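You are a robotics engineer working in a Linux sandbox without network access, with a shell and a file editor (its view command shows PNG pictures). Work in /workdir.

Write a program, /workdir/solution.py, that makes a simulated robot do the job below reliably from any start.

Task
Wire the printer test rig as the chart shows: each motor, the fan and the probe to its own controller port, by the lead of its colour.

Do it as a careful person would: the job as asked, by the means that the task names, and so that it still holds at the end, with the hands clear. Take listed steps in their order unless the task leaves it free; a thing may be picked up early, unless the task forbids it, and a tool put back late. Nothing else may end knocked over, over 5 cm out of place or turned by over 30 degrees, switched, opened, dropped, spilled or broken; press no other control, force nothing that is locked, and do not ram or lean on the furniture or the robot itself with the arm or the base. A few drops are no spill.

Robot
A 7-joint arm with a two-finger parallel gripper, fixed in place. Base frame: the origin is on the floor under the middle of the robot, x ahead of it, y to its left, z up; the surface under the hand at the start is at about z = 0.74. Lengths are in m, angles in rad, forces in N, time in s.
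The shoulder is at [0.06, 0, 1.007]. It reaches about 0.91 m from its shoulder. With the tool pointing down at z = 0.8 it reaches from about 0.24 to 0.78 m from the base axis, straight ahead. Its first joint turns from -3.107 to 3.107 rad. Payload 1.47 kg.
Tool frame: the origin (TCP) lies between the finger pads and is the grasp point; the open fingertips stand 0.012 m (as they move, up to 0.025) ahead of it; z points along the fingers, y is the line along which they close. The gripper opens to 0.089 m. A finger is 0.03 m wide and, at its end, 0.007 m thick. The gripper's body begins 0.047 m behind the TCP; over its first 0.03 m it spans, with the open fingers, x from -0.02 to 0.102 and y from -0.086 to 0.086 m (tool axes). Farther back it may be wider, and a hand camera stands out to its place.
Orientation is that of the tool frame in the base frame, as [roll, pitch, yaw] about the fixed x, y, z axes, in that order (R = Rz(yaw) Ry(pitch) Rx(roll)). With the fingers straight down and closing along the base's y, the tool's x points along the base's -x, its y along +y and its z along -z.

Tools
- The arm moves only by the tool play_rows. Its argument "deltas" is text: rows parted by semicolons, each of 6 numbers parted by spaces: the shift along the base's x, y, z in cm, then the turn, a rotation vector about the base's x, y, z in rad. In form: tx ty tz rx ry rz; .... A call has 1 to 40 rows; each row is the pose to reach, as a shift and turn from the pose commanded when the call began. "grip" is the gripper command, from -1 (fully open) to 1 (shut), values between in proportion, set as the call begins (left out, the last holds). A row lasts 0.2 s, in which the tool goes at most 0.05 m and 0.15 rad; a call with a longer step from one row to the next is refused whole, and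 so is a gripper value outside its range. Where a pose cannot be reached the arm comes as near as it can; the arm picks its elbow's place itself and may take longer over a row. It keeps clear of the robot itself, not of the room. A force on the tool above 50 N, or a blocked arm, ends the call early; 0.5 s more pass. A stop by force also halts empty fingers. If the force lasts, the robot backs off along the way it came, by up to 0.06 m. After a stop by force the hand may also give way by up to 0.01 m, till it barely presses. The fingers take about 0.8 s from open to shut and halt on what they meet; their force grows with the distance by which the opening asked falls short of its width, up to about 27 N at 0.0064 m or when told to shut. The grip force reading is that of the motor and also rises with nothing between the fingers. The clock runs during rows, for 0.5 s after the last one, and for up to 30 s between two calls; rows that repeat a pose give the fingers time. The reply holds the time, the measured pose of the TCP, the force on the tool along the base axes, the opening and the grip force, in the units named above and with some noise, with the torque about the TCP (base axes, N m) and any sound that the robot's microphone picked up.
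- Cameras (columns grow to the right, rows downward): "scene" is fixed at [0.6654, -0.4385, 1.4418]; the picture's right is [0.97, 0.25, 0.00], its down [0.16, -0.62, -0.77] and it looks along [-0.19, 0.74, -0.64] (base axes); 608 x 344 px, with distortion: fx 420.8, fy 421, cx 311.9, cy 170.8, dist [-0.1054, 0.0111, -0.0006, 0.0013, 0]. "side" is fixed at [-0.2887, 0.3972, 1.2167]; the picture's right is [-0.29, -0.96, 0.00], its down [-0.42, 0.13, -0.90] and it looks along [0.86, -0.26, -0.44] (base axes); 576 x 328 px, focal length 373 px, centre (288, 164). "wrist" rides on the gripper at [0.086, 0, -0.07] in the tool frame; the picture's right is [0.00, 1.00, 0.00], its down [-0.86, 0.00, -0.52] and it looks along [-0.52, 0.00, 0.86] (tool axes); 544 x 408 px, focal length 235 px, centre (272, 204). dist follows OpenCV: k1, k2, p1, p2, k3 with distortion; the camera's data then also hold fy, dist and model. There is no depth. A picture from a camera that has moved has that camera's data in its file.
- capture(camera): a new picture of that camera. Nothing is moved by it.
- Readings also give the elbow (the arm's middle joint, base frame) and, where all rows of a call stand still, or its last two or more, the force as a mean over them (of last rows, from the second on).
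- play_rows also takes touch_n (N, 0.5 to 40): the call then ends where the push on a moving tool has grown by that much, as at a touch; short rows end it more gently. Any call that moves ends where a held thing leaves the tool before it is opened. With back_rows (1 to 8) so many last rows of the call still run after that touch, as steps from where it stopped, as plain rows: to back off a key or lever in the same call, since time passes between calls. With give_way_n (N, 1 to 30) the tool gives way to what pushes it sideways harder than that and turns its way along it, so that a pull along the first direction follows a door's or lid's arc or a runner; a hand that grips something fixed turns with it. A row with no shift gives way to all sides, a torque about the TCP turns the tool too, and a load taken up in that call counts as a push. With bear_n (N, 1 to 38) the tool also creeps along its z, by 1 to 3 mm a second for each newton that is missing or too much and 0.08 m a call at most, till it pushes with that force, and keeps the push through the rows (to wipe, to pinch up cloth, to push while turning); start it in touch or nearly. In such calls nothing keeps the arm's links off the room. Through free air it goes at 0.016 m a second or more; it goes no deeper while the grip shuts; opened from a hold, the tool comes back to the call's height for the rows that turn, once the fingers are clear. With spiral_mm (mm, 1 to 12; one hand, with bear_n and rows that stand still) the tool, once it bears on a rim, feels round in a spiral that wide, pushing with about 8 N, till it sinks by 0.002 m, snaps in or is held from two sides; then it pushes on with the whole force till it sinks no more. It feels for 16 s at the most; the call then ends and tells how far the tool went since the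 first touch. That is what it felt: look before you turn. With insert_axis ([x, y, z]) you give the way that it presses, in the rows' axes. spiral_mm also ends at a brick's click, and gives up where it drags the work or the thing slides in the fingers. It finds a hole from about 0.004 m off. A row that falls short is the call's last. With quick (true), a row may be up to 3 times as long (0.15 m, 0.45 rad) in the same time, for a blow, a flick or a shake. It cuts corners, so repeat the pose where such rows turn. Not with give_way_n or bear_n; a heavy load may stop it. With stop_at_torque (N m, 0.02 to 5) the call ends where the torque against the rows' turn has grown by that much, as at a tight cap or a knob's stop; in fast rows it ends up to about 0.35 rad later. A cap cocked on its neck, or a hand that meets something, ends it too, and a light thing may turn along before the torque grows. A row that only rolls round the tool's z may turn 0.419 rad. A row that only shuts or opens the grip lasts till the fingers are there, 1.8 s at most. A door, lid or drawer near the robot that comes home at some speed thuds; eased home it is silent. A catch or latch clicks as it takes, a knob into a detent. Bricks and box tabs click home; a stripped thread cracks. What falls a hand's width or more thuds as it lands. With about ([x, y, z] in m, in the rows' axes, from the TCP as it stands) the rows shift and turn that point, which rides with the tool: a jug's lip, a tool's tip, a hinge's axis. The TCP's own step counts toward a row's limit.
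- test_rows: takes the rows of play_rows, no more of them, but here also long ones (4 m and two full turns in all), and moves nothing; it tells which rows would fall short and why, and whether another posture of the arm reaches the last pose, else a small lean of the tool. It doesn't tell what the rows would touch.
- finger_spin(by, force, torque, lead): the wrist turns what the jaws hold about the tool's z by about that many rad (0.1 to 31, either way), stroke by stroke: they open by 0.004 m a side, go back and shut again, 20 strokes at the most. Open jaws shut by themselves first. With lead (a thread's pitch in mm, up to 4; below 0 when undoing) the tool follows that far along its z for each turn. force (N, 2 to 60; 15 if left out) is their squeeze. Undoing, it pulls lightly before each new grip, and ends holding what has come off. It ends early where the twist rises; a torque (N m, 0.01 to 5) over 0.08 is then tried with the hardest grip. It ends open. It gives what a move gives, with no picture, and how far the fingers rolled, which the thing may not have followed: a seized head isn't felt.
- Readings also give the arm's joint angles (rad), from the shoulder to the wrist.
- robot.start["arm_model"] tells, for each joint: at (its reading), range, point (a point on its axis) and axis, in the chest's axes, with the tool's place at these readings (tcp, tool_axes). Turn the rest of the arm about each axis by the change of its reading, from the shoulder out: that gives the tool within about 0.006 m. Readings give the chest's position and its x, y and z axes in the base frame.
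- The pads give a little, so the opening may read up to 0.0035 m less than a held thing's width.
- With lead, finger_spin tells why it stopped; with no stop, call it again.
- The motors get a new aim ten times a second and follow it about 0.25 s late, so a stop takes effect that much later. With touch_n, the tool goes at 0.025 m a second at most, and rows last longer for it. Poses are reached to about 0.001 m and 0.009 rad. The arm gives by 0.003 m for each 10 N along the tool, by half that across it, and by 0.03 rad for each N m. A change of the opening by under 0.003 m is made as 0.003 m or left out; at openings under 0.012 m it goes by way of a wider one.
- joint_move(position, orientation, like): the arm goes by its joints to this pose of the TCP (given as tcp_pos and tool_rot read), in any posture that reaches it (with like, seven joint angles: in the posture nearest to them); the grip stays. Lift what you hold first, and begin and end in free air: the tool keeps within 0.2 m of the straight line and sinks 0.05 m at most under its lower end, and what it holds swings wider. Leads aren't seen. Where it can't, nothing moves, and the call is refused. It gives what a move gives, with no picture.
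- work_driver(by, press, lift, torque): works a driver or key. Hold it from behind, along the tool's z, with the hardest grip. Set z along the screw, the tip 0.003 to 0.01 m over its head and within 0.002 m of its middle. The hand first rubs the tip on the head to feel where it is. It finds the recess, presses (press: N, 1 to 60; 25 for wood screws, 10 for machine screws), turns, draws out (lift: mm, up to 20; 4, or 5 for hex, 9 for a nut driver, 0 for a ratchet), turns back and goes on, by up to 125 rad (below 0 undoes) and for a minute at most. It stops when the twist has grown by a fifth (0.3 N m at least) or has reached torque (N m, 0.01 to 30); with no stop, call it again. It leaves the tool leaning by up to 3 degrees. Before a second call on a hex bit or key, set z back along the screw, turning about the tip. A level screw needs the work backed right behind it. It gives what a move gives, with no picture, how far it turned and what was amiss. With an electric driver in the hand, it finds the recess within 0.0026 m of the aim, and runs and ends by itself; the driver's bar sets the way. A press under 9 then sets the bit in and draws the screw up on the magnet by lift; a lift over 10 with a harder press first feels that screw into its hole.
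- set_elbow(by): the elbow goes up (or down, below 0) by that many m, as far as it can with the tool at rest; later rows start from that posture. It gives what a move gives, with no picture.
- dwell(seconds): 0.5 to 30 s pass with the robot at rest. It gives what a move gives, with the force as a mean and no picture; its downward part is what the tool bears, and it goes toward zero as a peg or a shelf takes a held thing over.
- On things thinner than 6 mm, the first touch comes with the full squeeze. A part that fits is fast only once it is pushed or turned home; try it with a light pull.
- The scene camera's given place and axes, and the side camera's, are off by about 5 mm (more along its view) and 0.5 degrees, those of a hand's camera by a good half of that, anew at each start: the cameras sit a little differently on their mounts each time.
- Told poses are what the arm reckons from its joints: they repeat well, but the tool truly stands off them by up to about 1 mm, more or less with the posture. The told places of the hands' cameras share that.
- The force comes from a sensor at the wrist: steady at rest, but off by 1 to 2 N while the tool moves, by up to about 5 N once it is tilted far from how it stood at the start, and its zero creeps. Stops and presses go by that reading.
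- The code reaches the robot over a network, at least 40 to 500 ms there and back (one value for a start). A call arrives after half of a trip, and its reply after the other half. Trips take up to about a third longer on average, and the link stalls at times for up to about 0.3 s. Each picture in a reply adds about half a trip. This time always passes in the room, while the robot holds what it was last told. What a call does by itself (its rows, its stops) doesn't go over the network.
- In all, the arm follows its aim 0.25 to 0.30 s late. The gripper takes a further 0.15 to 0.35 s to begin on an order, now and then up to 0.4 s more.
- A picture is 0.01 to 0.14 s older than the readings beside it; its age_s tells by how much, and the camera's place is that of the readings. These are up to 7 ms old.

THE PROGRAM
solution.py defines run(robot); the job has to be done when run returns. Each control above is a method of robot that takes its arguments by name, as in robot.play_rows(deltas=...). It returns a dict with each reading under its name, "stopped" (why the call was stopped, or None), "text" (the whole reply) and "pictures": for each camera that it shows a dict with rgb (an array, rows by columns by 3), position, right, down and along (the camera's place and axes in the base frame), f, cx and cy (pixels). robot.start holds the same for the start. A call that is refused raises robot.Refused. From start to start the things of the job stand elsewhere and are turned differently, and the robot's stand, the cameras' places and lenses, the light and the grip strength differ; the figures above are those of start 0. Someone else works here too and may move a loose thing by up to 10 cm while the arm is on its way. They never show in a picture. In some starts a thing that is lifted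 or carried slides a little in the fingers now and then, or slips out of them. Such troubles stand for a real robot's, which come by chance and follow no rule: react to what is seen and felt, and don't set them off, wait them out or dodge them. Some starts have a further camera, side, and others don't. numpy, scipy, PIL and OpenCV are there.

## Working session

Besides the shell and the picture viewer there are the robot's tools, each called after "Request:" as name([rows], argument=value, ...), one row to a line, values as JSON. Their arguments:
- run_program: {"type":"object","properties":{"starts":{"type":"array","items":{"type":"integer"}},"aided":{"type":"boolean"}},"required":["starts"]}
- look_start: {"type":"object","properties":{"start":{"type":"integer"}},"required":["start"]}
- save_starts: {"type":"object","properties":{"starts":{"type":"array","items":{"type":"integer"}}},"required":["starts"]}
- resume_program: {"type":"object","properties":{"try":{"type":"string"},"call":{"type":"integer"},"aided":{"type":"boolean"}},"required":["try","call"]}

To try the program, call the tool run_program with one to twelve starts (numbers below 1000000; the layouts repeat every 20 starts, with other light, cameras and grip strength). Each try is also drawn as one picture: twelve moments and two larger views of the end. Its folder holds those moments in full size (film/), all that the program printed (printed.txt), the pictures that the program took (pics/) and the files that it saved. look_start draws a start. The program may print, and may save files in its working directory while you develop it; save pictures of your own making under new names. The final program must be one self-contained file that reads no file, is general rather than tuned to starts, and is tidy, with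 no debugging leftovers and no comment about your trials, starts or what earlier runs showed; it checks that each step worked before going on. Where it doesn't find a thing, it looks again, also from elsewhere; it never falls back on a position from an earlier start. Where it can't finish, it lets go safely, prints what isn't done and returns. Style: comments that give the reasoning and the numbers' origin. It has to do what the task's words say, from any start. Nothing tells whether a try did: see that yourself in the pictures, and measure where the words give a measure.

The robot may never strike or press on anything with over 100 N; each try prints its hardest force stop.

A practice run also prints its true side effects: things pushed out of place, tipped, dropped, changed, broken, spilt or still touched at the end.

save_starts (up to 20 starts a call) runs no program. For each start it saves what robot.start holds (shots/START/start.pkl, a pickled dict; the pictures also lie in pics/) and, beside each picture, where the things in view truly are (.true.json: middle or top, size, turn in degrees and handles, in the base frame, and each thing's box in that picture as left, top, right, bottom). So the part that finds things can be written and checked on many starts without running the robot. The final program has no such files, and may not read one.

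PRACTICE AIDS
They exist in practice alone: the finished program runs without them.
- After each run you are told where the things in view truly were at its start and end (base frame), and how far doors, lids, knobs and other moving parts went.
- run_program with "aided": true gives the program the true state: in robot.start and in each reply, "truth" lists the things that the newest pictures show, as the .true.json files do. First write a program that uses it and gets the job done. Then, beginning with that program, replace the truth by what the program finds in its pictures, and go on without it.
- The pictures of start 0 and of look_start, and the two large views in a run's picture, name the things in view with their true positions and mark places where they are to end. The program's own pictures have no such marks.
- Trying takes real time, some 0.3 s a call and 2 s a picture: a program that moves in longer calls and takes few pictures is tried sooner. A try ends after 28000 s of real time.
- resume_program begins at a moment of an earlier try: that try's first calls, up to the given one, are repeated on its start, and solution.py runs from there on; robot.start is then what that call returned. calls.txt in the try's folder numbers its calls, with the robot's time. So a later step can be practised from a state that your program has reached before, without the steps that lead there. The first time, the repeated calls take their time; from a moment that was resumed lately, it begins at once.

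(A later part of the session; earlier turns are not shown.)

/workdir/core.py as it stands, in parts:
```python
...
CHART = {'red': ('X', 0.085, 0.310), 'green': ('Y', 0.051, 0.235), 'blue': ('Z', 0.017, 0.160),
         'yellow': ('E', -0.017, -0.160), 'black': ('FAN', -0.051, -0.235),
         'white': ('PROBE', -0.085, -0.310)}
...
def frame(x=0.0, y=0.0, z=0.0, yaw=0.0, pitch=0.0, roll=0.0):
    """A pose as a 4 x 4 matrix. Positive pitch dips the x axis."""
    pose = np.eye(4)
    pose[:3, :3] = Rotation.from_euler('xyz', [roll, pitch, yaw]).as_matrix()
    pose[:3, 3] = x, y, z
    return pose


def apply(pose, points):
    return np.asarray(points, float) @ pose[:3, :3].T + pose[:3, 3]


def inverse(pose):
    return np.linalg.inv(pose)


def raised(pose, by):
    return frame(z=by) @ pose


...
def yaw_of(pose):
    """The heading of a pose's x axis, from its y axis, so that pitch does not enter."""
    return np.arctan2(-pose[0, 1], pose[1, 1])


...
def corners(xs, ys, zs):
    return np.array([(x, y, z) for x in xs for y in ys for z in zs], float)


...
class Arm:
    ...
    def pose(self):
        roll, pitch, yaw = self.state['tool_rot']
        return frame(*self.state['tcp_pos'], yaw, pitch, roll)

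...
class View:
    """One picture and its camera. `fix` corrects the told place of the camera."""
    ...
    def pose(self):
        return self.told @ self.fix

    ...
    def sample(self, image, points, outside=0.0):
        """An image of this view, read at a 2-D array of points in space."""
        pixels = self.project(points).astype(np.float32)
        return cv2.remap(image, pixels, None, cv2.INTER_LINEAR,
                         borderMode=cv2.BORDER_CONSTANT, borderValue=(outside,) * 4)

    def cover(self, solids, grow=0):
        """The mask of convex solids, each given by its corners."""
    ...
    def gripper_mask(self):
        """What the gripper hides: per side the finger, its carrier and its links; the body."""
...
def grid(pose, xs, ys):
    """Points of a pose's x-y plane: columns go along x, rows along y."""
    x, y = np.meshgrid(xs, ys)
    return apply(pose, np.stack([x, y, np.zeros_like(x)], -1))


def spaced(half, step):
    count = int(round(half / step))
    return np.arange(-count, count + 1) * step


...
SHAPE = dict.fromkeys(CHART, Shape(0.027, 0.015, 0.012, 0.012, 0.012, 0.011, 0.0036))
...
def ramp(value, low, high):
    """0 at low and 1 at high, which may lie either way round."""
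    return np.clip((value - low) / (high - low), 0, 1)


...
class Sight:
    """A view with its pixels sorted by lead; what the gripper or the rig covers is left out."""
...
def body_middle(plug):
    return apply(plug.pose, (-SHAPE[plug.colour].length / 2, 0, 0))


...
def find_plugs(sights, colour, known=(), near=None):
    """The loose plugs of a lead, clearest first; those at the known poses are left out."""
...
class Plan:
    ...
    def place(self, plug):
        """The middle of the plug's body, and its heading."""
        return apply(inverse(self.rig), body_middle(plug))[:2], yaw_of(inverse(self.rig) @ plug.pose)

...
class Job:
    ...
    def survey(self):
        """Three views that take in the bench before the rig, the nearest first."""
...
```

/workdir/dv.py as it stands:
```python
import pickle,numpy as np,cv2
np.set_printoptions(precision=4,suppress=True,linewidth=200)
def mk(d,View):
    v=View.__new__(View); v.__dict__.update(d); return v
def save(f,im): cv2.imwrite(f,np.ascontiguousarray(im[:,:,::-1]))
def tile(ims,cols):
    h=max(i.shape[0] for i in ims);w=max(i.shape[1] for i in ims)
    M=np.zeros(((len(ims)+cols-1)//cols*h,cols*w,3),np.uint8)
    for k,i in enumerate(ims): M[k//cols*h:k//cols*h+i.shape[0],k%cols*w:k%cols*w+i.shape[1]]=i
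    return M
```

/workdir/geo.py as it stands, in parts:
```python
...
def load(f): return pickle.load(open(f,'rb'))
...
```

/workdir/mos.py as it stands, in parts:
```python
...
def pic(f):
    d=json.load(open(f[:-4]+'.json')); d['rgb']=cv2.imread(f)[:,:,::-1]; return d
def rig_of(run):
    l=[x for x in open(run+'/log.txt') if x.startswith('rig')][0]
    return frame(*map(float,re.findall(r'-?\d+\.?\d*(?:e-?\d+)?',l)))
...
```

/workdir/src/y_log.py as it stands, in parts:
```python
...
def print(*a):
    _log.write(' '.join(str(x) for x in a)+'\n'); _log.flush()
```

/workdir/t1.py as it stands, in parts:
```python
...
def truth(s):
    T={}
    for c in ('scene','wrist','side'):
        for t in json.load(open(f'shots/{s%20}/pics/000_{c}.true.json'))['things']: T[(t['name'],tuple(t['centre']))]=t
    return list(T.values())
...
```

View /workdir/v/b.png

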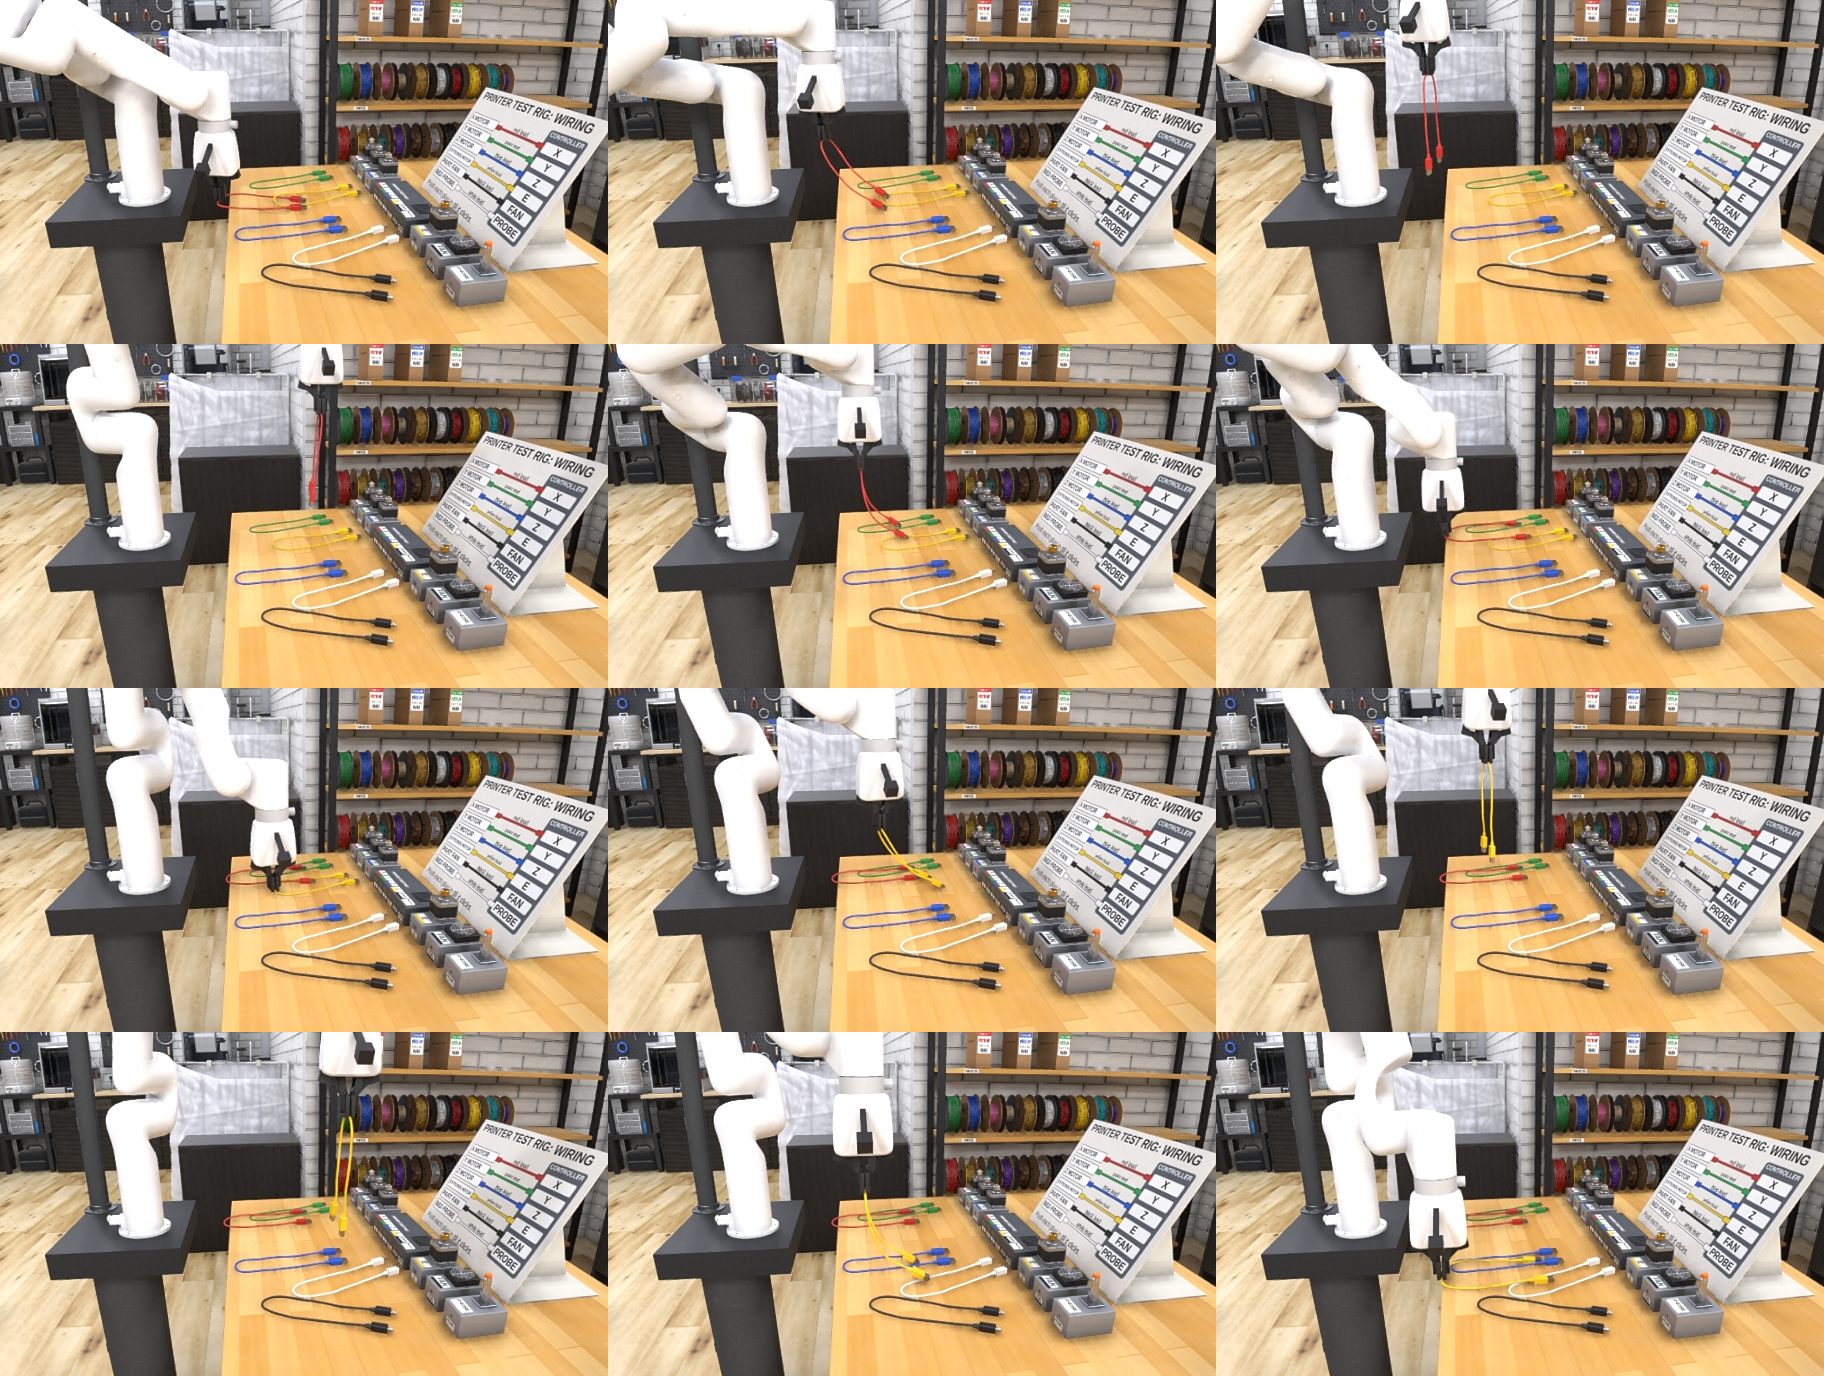

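```bash
cd /workdir && cat t1.py | head -30; python3 - <<'E'
import json,glob
d=json.load(open(glob.glob('/workdir/shots/5/pics/*scene*.true.json')[0]))
for t in (d if isinstance(d,list) else d.get('things',d))[:4]: print(t)
E
```

```text
from dv import *
from core import *
import glob,json
def truth(s):
    T={}
    for c in ('scene','wrist','side'):
        for t in json.load(open(f'shots/{s%20}/pics/000_{c}.true.json'))['things']: T[(t['name'],tuple(t['centre']))]=t
    return list(T.values())
if __name__=='__main__':
  F={}
  for f in sorted(glob.glob('runs/00[67]*/data.pkl')):
    s=int(f.split('start')[1].split('/')[0]); D=pickle.load(open(f,'rb'))
    for d in D['views']:
        v=mk(d,View); hid=v.gripper_mask(); im=cv2.GaussianBlur(v.rgb.astype(np.float32),(0,0),0.7)
        zone=v.cover([apply(D['rig'],corners((-0.2,-0.01),(-0.45,0.45),(0,)))])&~hid
        W=np.median(im[zone],0); L=np.log((im+8)/(W+8)); X=np.dstack([L[...,0]-L[...,1],L[...,1]-L[...,2],L[...,1]])
        F.setdefault('W',[]).append(W[None])
        bg=zone.copy()
        for t in truth(s):
            if 'plug' in t['name']:
                P=frame(*t['centre'],np.radians(t['yaw']+90))
                m=v.cover([apply(P,corners((-0.016,0.004),(-0.004,0.004),(-0.004,0.004)))])&~hid
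                F.setdefault(t['name'],[]).append(X[m])
        F.setdefault('white',[]).append(X[zone&(X[...,1]<-0.35)&(X[...,2]>0)&(X[...,0]>-0.45)&(X[...,1]>-0.9)])
        F.setdefault('zone',[]).append(X[zone][::20])
  for k,v in F.items():
    v=np.vstack(v); print(k,len(v),*[np.percentile(v[:,i],[2,10,50,90,98]).round(2) for i in range(3)])
  Z=np.vstack(F['zone']); ims=[]
  for i,j,r in((0,1,[[-1.5,1.5],[-1.6,1.2]]),(2,1,[[-2,0.8],[-1.6,1.2]])):
    H=np.log1p(np.histogram2d(Z[:,j],Z[:,i],[280,int((r[0][1]-r[0][0])*100)],r[::-1])[0]); im=cv2.applyColorMap((H/H.max()*255).astype(np.uint8),cv2.COLORMAP_TURBO)[:,:,::-1]
{'name': 'red lead', 'centre': [0.328, -0.071, 0.743], 'corners': [[0.259, -0.034, 0.742], [0.248, -0.068, 0.742], [0.412, -0.122, 0.746], [0.426, -0.076, 0.746]], 'top_z': 0.746, 'box': [219, 196, 294, 208]}
{'name': 'red plug', 'centre': [0.453, -0.084, 0.746], 'size': [0.015, 0.012, 0.039], 'yaw': -107.0, 'tilt': 90, 'foot_top_z': [0.74, 0.752], 'box': [294, 196, 315, 203]}
{'name': 'red plug', 'centre': [0.439, -0.13, 0.746], 'size': [0.015, 0.012, 0.039], 'yaw': -107.0, 'tilt': 90, 'foot_top_z': [0.74, 0.752], 'box': [290, 204, 312, 211]}
{'name': 'green lead', 'centre': [0.406, 0.058, 0.743], 'corners': [[0.493, 0.103, 0.746], [0.324, 0.054, 0.742], [0.333, 0.023, 0.742], [0.504, 0.057, 0.746]], 'top_z': 0.746, 'box': [249, 173, 317, 189]}
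```

```bash
cd /workdir && python3 - <<'E'
from t1 import *
R=pickle.load(open('rigs.pkl','rb'))
print(type(R), list(R)[:3] if isinstance(R,dict) else len(R))
for s in range(20):
    rig=R[s]; out=[]
    for t in truth(s):
        if 'lead' in t['name'] and 'corners' in t:
            c=np.array(t['corners']); l=apply(inverse(rig),c); k=l[:,0].argmin()
            if l[k,0]<-0.32: out.append('%s x%.3f y%.2f z%.3f r%.2f'%(t['name'][:3],l[k,0],l[k,1],c[:,2].min(),np.hypot(*c[k,:2])))
    print(s,rig[:2,3].round(2),round(np.degrees(yaw_of(rig))),'|',' | '.join(out))
E
```

```text
<class 'dict'> [0, 1, 2]Traceback (most recent call last):
    m, n = a.shape[-2:]
    ^^^^
ValueError: not enough values to unpack (expected 2, got 1)

During handling of the above exception, another exception occurred:

Traceback (most recent call last):
  File "<stdin>", line 8, in <module>
  File "/workdir/core.py", line 56, in inverse
    return np.linalg.inv(pose)
           ~~~~~~~~~~~~~^^^^^^
numpy.linalg.LinAlgError: 1-dimensional array given. Array must be at least two-dimensional
```

```bash
cd /workdir && python3 - <<'E'
from mos import *
ims=[]
for run in ('runs/011_start0','runs/011_start5'):
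    fs=sorted(glob.glob(run+'/pics/*_wrist.png'))[-3:]
    ims+=[pic(f)['rgb'] for f in fs]
save('v/a.png',tile(ims,3))
E
```

```text
(no output)
```

View /workdir/v/a.png

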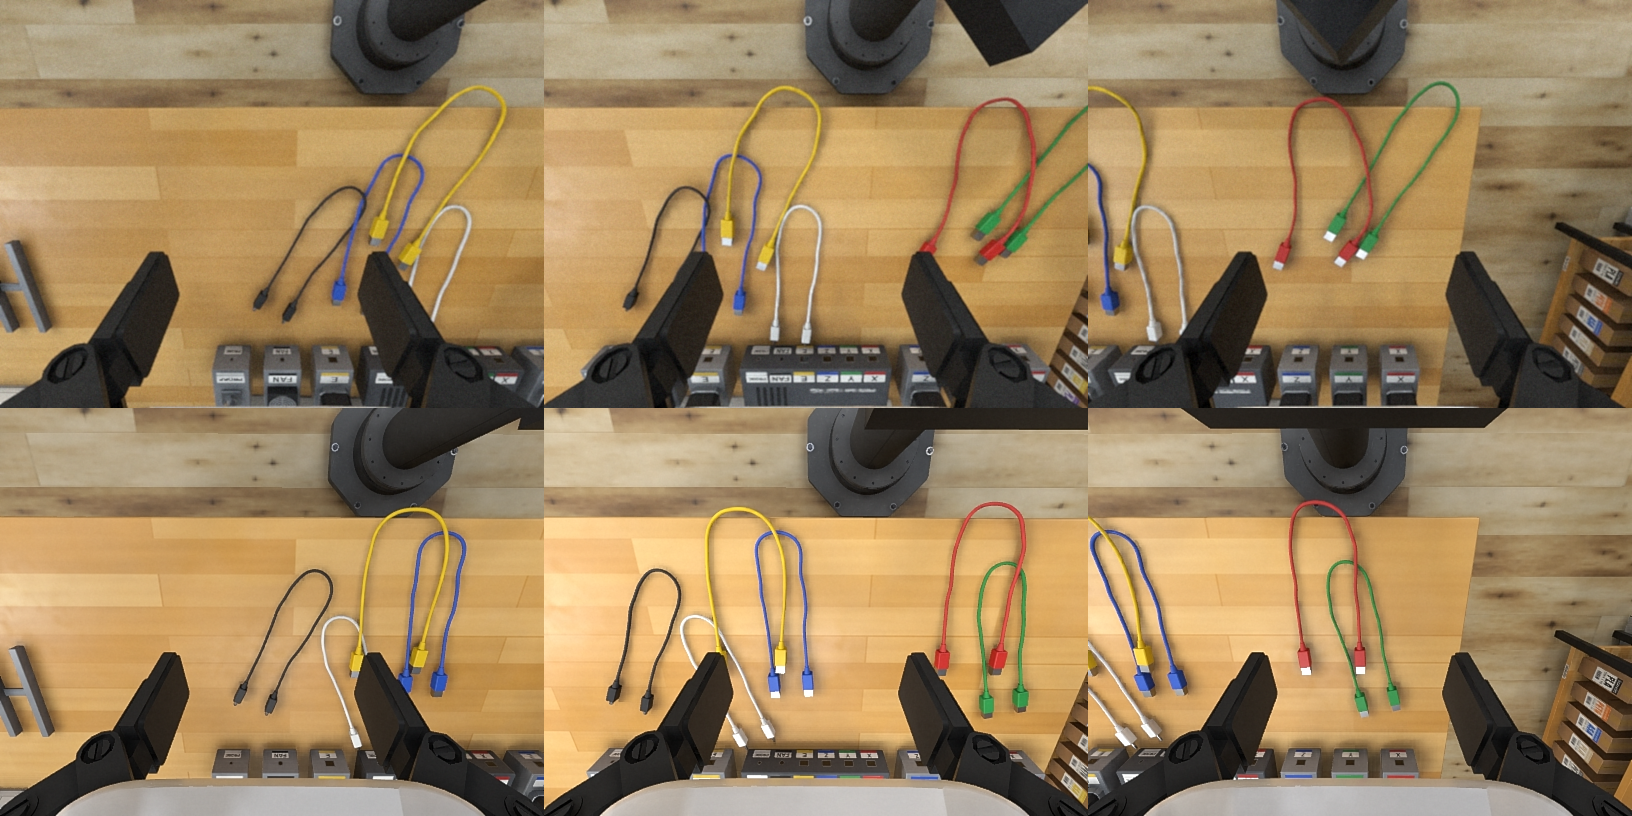

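```bash
cd /workdir && python3 - <<'E'
from t1 import *
R=pickle.load(open('rigs.pkl','rb'))
for s in range(20):
    r=R[s]; rig=frame(*r) if len(r)==4 else frame(r[0],r[1],0.74,r[2]); out=[]
    for t in truth(s):
        if 'lead' in t['name'] and 'corners' in t:
            c=np.array(t['corners']); l=apply(inverse(rig),c); k=l[:,0].argmin()
            if l[k,0]<-0.33: out.append('%s x%.3f y%.2f z%.3f r%.2f'%(t['name'][:3],l[k,0],l[k,1],c[:,2].min(),np.hypot(*c[k,:2])))
    print(s,rig[:2,3].round(2),round(np.degrees(yaw_of(rig))),'base',apply(inverse(rig),(0,0,0))[:2].round(2),'|',' | '.join(out))
E
```

```text
0 [0.61 0.33] 44 base [-0.67  0.18] | gre x-0.372 y0.33 z0.742 r0.33
1 [ 0.62 -0.19] 0 base [-0.62  0.19] | red x-0.332 y0.18 z0.742 r0.29 | gre x-0.337 y0.27 z0.742 r0.29 | yel x-0.331 y0.09 z0.742 r0.31 | whi x-0.347 y-0.17 z0.742 r0.45
2 [ 0.62 -0.29] 0 base [-0.62  0.29] | red x-0.360 y0.14 z0.742 r0.30 | gre x-0.416 y0.17 z0.739 r0.23 | whi x-0.362 y-0.21 z0.742 r0.56
3 [ 0.57 -0.09] 0 base [-0.57  0.09] | bla x-0.352 y-0.27 z0.742 r0.42 | whi x-0.415 y-0.06 z0.736 r0.21
4 [ 0.34 -0.54] -44 base [-0.62  0.15] | blu x-0.340 y-0.02 z0.742 r0.32 | bla x-0.344 y-0.35 z0.742 r0.57
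5 [ 0.62 -0.19] 0 base [-0.62  0.19] | red x-0.368 y0.12 z0.742 r0.26
6 [0.58 0.38] 46 base [-0.67  0.15] | gre x-0.380 y0.35 z0.741 r0.35
7 [ 0.62 -0.24] 0 base [-0.62  0.24] | gre x-0.418 y0.24 z0.735 r0.20
8 [ 0.57 -0.14] 0 base [-0.57  0.14] | 
9 [0.67 0.21] 0 base [-0.67 -0.21] | gre x-0.354 y0.20 z0.742 r0.52 | bla x-0.363 y-0.24 z0.742 r0.31
10 [0.61 0.34] 46 base [-0.67  0.2 ] | bla x-0.341 y-0.18 z0.742 r0.50
11 [ 0.62 -0.19] 0 base [-0.62  0.19] | yel x-0.342 y0.07 z0.742 r0.30
12 [ 0.57 -0.09] 0 base [-0.57  0.09] | gre x-0.342 y0.28 z0.742 r0.29
13 [ 0.62 -0.24] 0 base [-0.62  0.24] | yel x-0.336 y0.04 z0.742 r0.34
14 [0.24 0.62] 90 base [-0.62  0.24] | blu x-0.338 y-0.07 z0.742 r0.42
15 [0.64 0.3 ] 46 base [-0.65  0.25] | bla x-0.411 y-0.19 z0.734 r0.51
16 [0.54 0.48] 45 base [-0.72  0.05] | 
17 [ 0.62 -0.29] 0 base [-0.62  0.29] | red x-0.358 y0.15 z0.742 r0.29
18 [0.61 0.34] 44 base [-0.67  0.18] | bla x-0.409 y-0.25 z0.737 r0.51
19 [0.61 0.31] 45 base [-0.65  0.21] | 
```

```bash
cd /workdir && python3 - <<'E'
import glob,re
for run in sorted(glob.glob('runs/009*')):
    out=[]
    for l in open(run+'/log.txt'):
        w=l.split()
        if w[0]=='MOVE': c=w[1][:3]
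        elif w[0]=='touch': t=re.findall(r'-?\d+\.?\d*',l); out.append(' | %s %s'%(c,t[0]))
        elif w[0]=='press' and w[1]=='24': out.append('*' if w[2]=='snap' else '')
        elif w[0]=='depth': t=re.findall(r'-?\d+\.?\d*',l); out.append('>%s(%s,%s)'%tuple(t[:3]))
    print(run[-2:],''.join(out))
E
```

```text
Traceback (most recent call last):
  File "<stdin>", line 6, in <module>
IndexError: list index out of range
```

```bash
cd /workdir && python3 - <<'E'
import glob,re
for run in sorted(glob.glob('runs/009*')):
    out=[]
    for l in open(run+'/log.txt'):
        w=l.split()
        if not w: continue
        if w[0]=='MOVE': c=w[1][:3]
        elif w[0]=='touch': t=re.findall(r'-?\d+\.?\d*',l); out.append('|%s %s'%(c,t[0]))
        elif w[0]=='press' and w[1]=='24': out.append('*' if w[2]=='snap' else '')
        elif w[0]=='depth': t=re.findall(r'-?\d+\.?\d*',l); out.append('>%s'%t[0]+('(%s,%s)'%tuple(t[1:3]) if max(abs(float(x)) for x in t[1:3])>1.5 else ''))
    print(run[-2:],' '.join(out).replace('  ',''))
E
```

```text
20 |bla -6.3 * >0.4 |bla -9.9>-4.4 |whi -10.3>-1.9 |yel -12.1 * >-1. |yel -12.5>-6.2 |red -9. * >1.5 |red -8.1 * >-0.4 |gre -11.>-2.6 |gre -9.7 * >1. |blu -10. * >2.(-0.3,-2.6) |blu -9.9>-4.7 |whi -11.8>-7.
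22 |yel -12.>-5.3 |yel -10.7 * >0.5 |red -11.>-2.5 |bla -5.3 * >2.9 |bla -10.3>-6.4 |red -8.1 * >2.4 |blu -9. * >1.1 |blu -8.>0.8 |gre -8.6 * >2.3 |gre -8.1>-1.5 |whi -10.5 * >0.4 |whi -10.7>-5.1
24 |whi -11.9 * >-0.8 |whi -13.8 * >-1.2 |yel -13.8 * >-2.9 |yel -12.9 * >-2.7 |bla -9.1 * >-0.7 |bla -8.9 * >-0. |red -10.4>-2.4 |gre -11.3 * >-0.4 |gre -10.2>-1. |red -13.1 * >-1.1
25 |whi -11.3 * >-1.6 |whi -12.7 * >-0.8 |yel -12.3 * >-2.3 |yel -12.9>-5.3 |gre -10.1>-1.3 |gre -9. * >1.3 |bla -6.6 * >-0.3
26 |red -8.9>-2.2 |whi -9.8>-3.3 |yel -9.8 * >-2.1 |yel -14.1 * >-3. |bla -9.4>-5. |blu -10.4 * >0.8 |red -9.3 * >0.4 |gre -10.3 * >-0.2 |gre -9.5 * >1.6 |whi -13.9>-1.8
27 |bla -9.2 * >0.8 |bla -8.1 * >-0.9 |whi -10.3 * >2. |whi -11.2>-4.4 |red -9.7>-3.6 |gre -10.5 * >-0.4 |gre -8.7 * >0.8 |yel -9.4>-3.6 |yel -10.9 * >1.7(-0.5,-3.2) |blu -9.2 * >2.3(-0.6,-2.3)
29 |yel -16.1 * >-3.2 |yel -14.8 * >-1.8 |bla -9.7>-5.2 |red -10.9>-5.8 |red -9.2>-3.3 |bla -7.9 * >1.2 |gre -12.2>-1.5 |gre -11.6>-3. |blu -10.3>-4.1 |whi -15.4>-5.5 |blu -11.>-4.3 |whi -12.3>-5.7 |whi -13.2>-4.7
32 |red -11.4>-5.1 |whi -12.7 * >-0. |whi -11.9>-3.9 |yel -13.4>-3.8 |yel -13.4 * >-1.9 |gre -11.6>-4.3 |gre -12.7 * >-1. |blu -8.5 * >1.4 |blu -9.2>-3.7 |bla -9.6 * >-1.5 |bla -7.5>-2.6 |red -11.9 * >-1.2
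34 |whi -9.9>-2.3 |yel -12.6 * >-1.6 |yel -13.1>-5.9 |bla -8.8>-4.7
36 |whi -10.4 * >0.9 |whi -12.3>-5.2 |whi -13.5>-4.8 |yel -12.9 * >-2.2 |yel -10.3 * >0.5 |red -11.8 * >-0.2 |red -7.7 * >2.1 |gre -7.9 * >1.8 |blu -8.4>-4.8
```

```bash
cd /workdir && cat > src/g_plan.py <<'E'


# ---------------------------------------------------------------------------- the bench

LEAD_LENGTH = 0.43      # between the fronts of a lead's two plug bodies
CELL, STRIDE = 0.002, 0.006     # the grain of the top view, and of a traced cable


def heading(angle):
    return np.stack([np.cos(angle), np.sin(angle)], -1)


class Bench:
    """A top view of where each lead lies, from one survey. Places are in the rig frame."""

    def __init__(self, sights, rig):
        self.sights, self.rig = sights, rig
        self.xs, self.ys = spaced(0.24, CELL) - 0.24, spaced(0.46, CELL)
        points = grid(raised(rig, 0.003), self.xs, self.ys)
        distances = [np.linalg.norm(points - sight.view.pose[:3, 3], axis=-1)
                     + sight.view.sample(1 - sight.clear.astype(np.float32), points, 1.0)
                     for sight in sights]
        nearest = np.argmin(distances, 0)
        disc = cv2.getStructuringElement(cv2.MORPH_ELLIPSE, (17, 17))
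        self.maps = {}
        for colour in CHART:
            top = np.choose(nearest, [sight.view.sample(sight.colours[colour] * sight.clear, points)
                                      for sight in sights])
            # What is wider than two plugs is the floor or the robot's foot.
            self.maps[colour] = cv2.morphologyEx(top, cv2.MORPH_TOPHAT, disc)

    def read(self, image, points):
        cells = ((np.asarray(points)[..., :2] - (self.xs[0], self.ys[0])) / CELL)
        values = cv2.remap(image, cells.reshape(1, -1, 2).astype(np.float32), None, cv2.INTER_LINEAR)
        return values.reshape(cells.shape[:-1])

    def others(self, colour):
        return np.max([self.maps[other] for other in CHART if other != colour], 0)

    def place(self, plug):
        """The middle of the plug's body, and its heading."""
        return apply(inverse(self.rig), body_middle(plug))[:2], yaw_of(inverse(self.rig) @ plug.pose)

    def trace(self, plug):
        """A lead's course from the front of one plug on, a point every STRIDE (beam search)."""
        worth = np.maximum(cv2.GaussianBlur(self.maps[plug.colour], (0, 0), 0.7),
                           0.15 * self.others(plug.colour))
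        turns = np.linspace(-0.45, 0.45, 7)     # no bend is tighter than 13 mm in radius
        middle, yaw = self.place(plug)
        along = SHAPE[plug.colour].length / 2 - STRIDE * np.arange(6)
        paths = (middle + along[:, None] * heading(yaw))[None]
        angles, scores = np.array([yaw + np.pi]), np.zeros(1)
        while paths.shape[1] * STRIDE < LEAD_LENGTH:
            angles = (angles[:, None] + turns).ravel()
            paths = np.repeat(paths, len(turns), 0)
            ends = paths[:, -1] + STRIDE * heading(angles)
            scores = (scores[:, None] - 1.5 * turns ** 2).ravel() + self.read(worth, ends)
            order = np.argsort(-scores)
            states = np.round(np.column_stack([ends / CELL, angles / 0.15])[order])
            keep = order[np.sort(np.unique(states, axis=0, return_index=True)[1])[:400]]
            paths = np.concatenate([paths, ends[:, None]], 1)[keep]
            angles, scores = angles[keep], scores[keep]
        return paths[0]
E
cat src/a_model.py src/b_arm.py src/c_view.py src/d_rig.py src/e_leads.py src/f_find.py src/g_plan.py > core.py
cat > tb.py <<'E'
from mos import *
import time
COL={'red':(255,40,40),'green':(0,220,0),'blue':(60,90,255),'yellow':(255,230,0),'black':(160,0,200),'white':(255,255,255)}
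def paint_bench(b):
    im=np.zeros(b.maps['red'].shape+(3,),np.float32)
    for c,m in b.maps.items(): im+=m[...,None]*COL[c]
    im=np.clip(im,0,255).astype(np.uint8).transpose(1,0,2)[::-1,::-1]
    return np.ascontiguousarray(cv2.resize(im,None,fx=1.5,fy=1.5))
def px(b,p): 
    p=np.asarray(p); return np.round(np.stack([(b.ys[-1]-p[...,1])/CELL*1.5+.25,(b.xs[-1]-p[...,0])/CELL*1.5+.25],-1)).astype(np.int32)
def views(run):
    rig=rig_of(run)
    mount=frame(0.086,0,-0.07); mount[:3,:3]=np.array([[0,1,0],[-0.857,0,-0.515],[-0.515,0,0.857]]).T
    V=[View(pic(f),None,mount,0.089) for f in sorted(glob.glob(run+'/pics/*_wrist.png'),key=lambda f:int(f.split('/')[-1].split('_')[0]))]
    return rig,[v for v in V if abs((inverse(rig)@v.tool)[2,3]-0.2)<0.006]
if __name__=='__main__':
    ims=[]
    for run in ('runs/011_start0','runs/011_start5'):
        rig,V=views(run)
        for k in (0,3):
            S=[Sight(v,rig) for v in V[6*k:6*k+6]]; t=time.time(); b=Bench(S,rig); im=paint_bench(b)
            for c in CHART:
                P=find_plugs(S,c)[:2]
                if P:
                    p=b.trace(P[0]); q=px(b,p)
                    for i,u in enumerate(q): cv2.circle(im,tuple(map(int,u)),4 if i==len(q)//2 else 1,(0,255,255),1)
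                    d=np.linalg.norm(p-apply(inverse(rig),P[-1].pose[:3,3])[:2],axis=1); print(c[:3],len(P),round(d[-1],3),end='; ')
            print(time.time()-t); ims.append(im)
    save('v/a.png',tile(ims,2))
E
python3 tb.py
```

```text
red 2 0.035; gre 2 0.034; blu 2 0.036; yel 2 0.031; bla 2 0.081; whi 2 0.034; 9.157155513763428
red 2 0.033; gre 2 0.035; blu 2 0.038; yel 2 0.033; bla 2 0.08; whi 2 0.035; 8.041913270950317
red 2 0.037; gre 2 0.031; blu 2 0.035; yel 2 0.023; whi 1 0.058; 7.500494480133057
red 2 0.029; gre 2 0.032; blu 2 0.034; yel 2 0.029; whi 1 0.058; 7.371988534927368
```

View /workdir/v/a.png

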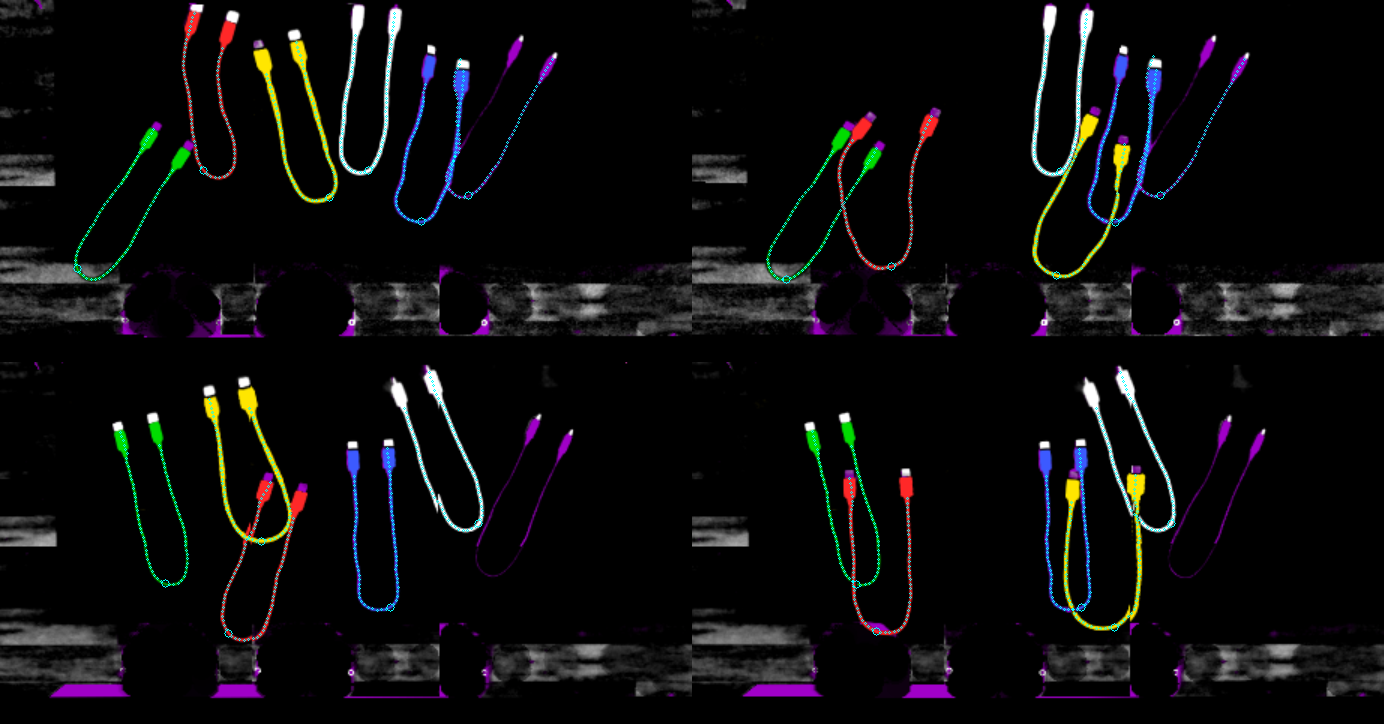

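```bash
cd /workdir && cat > t11.py <<'E'
from tb import *
def feats(view,rig):
    image = cv2.GaussianBlur(view.rgb.astype(np.float32), (0, 0), 0.6) + 8
    bench = view.cover([apply(rig, corners((-0.3, -0.005), (-0.45, 0.45), (0,)))])
    bench &= ~view.gripper_mask()
    wood = np.median(image[bench], 0)
    red, light, blue = np.moveaxis(np.log(image / wood), -1, 0)
    return red,light,blue
ims=[]
for run in sorted(glob.glob('runs/009*')):
    rig,V=views(run); 
    best=max(V[:3],key=lambda v:(Sight(v,rig).colours['black']*Sight(v,rig).clear)[:230].sum()*0+(-(inverse(rig)@v.tool)[1,3]))
    S=Sight(best,rig); red,light,blue=feats(best,rig)
    dark=cv2.morphologyEx(red,cv2.MORPH_BLACKHAT,cv2.getStructuringElement(cv2.MORPH_ELLIPSE,(9,9)))
    c=S.colours; col=cv2.dilate(np.max([c[k] for k in('red','green','blue')],0),np.ones((5,5),np.uint8))
    new=np.maximum(c['black'],ramp(dark,0.2,0.45)*(1-col)*ramp(light,-0.1,-0.25))
    g=lambda m:np.dstack([(m*S.clear*255).astype(np.uint8)]*3)
    ims+=[np.hstack([x[:250,140:440] for x in (best.rgb,g(new))])]
save('v/a.png',tile(ims,3))
E
python3 t11.py
```

```text
(no output)
```

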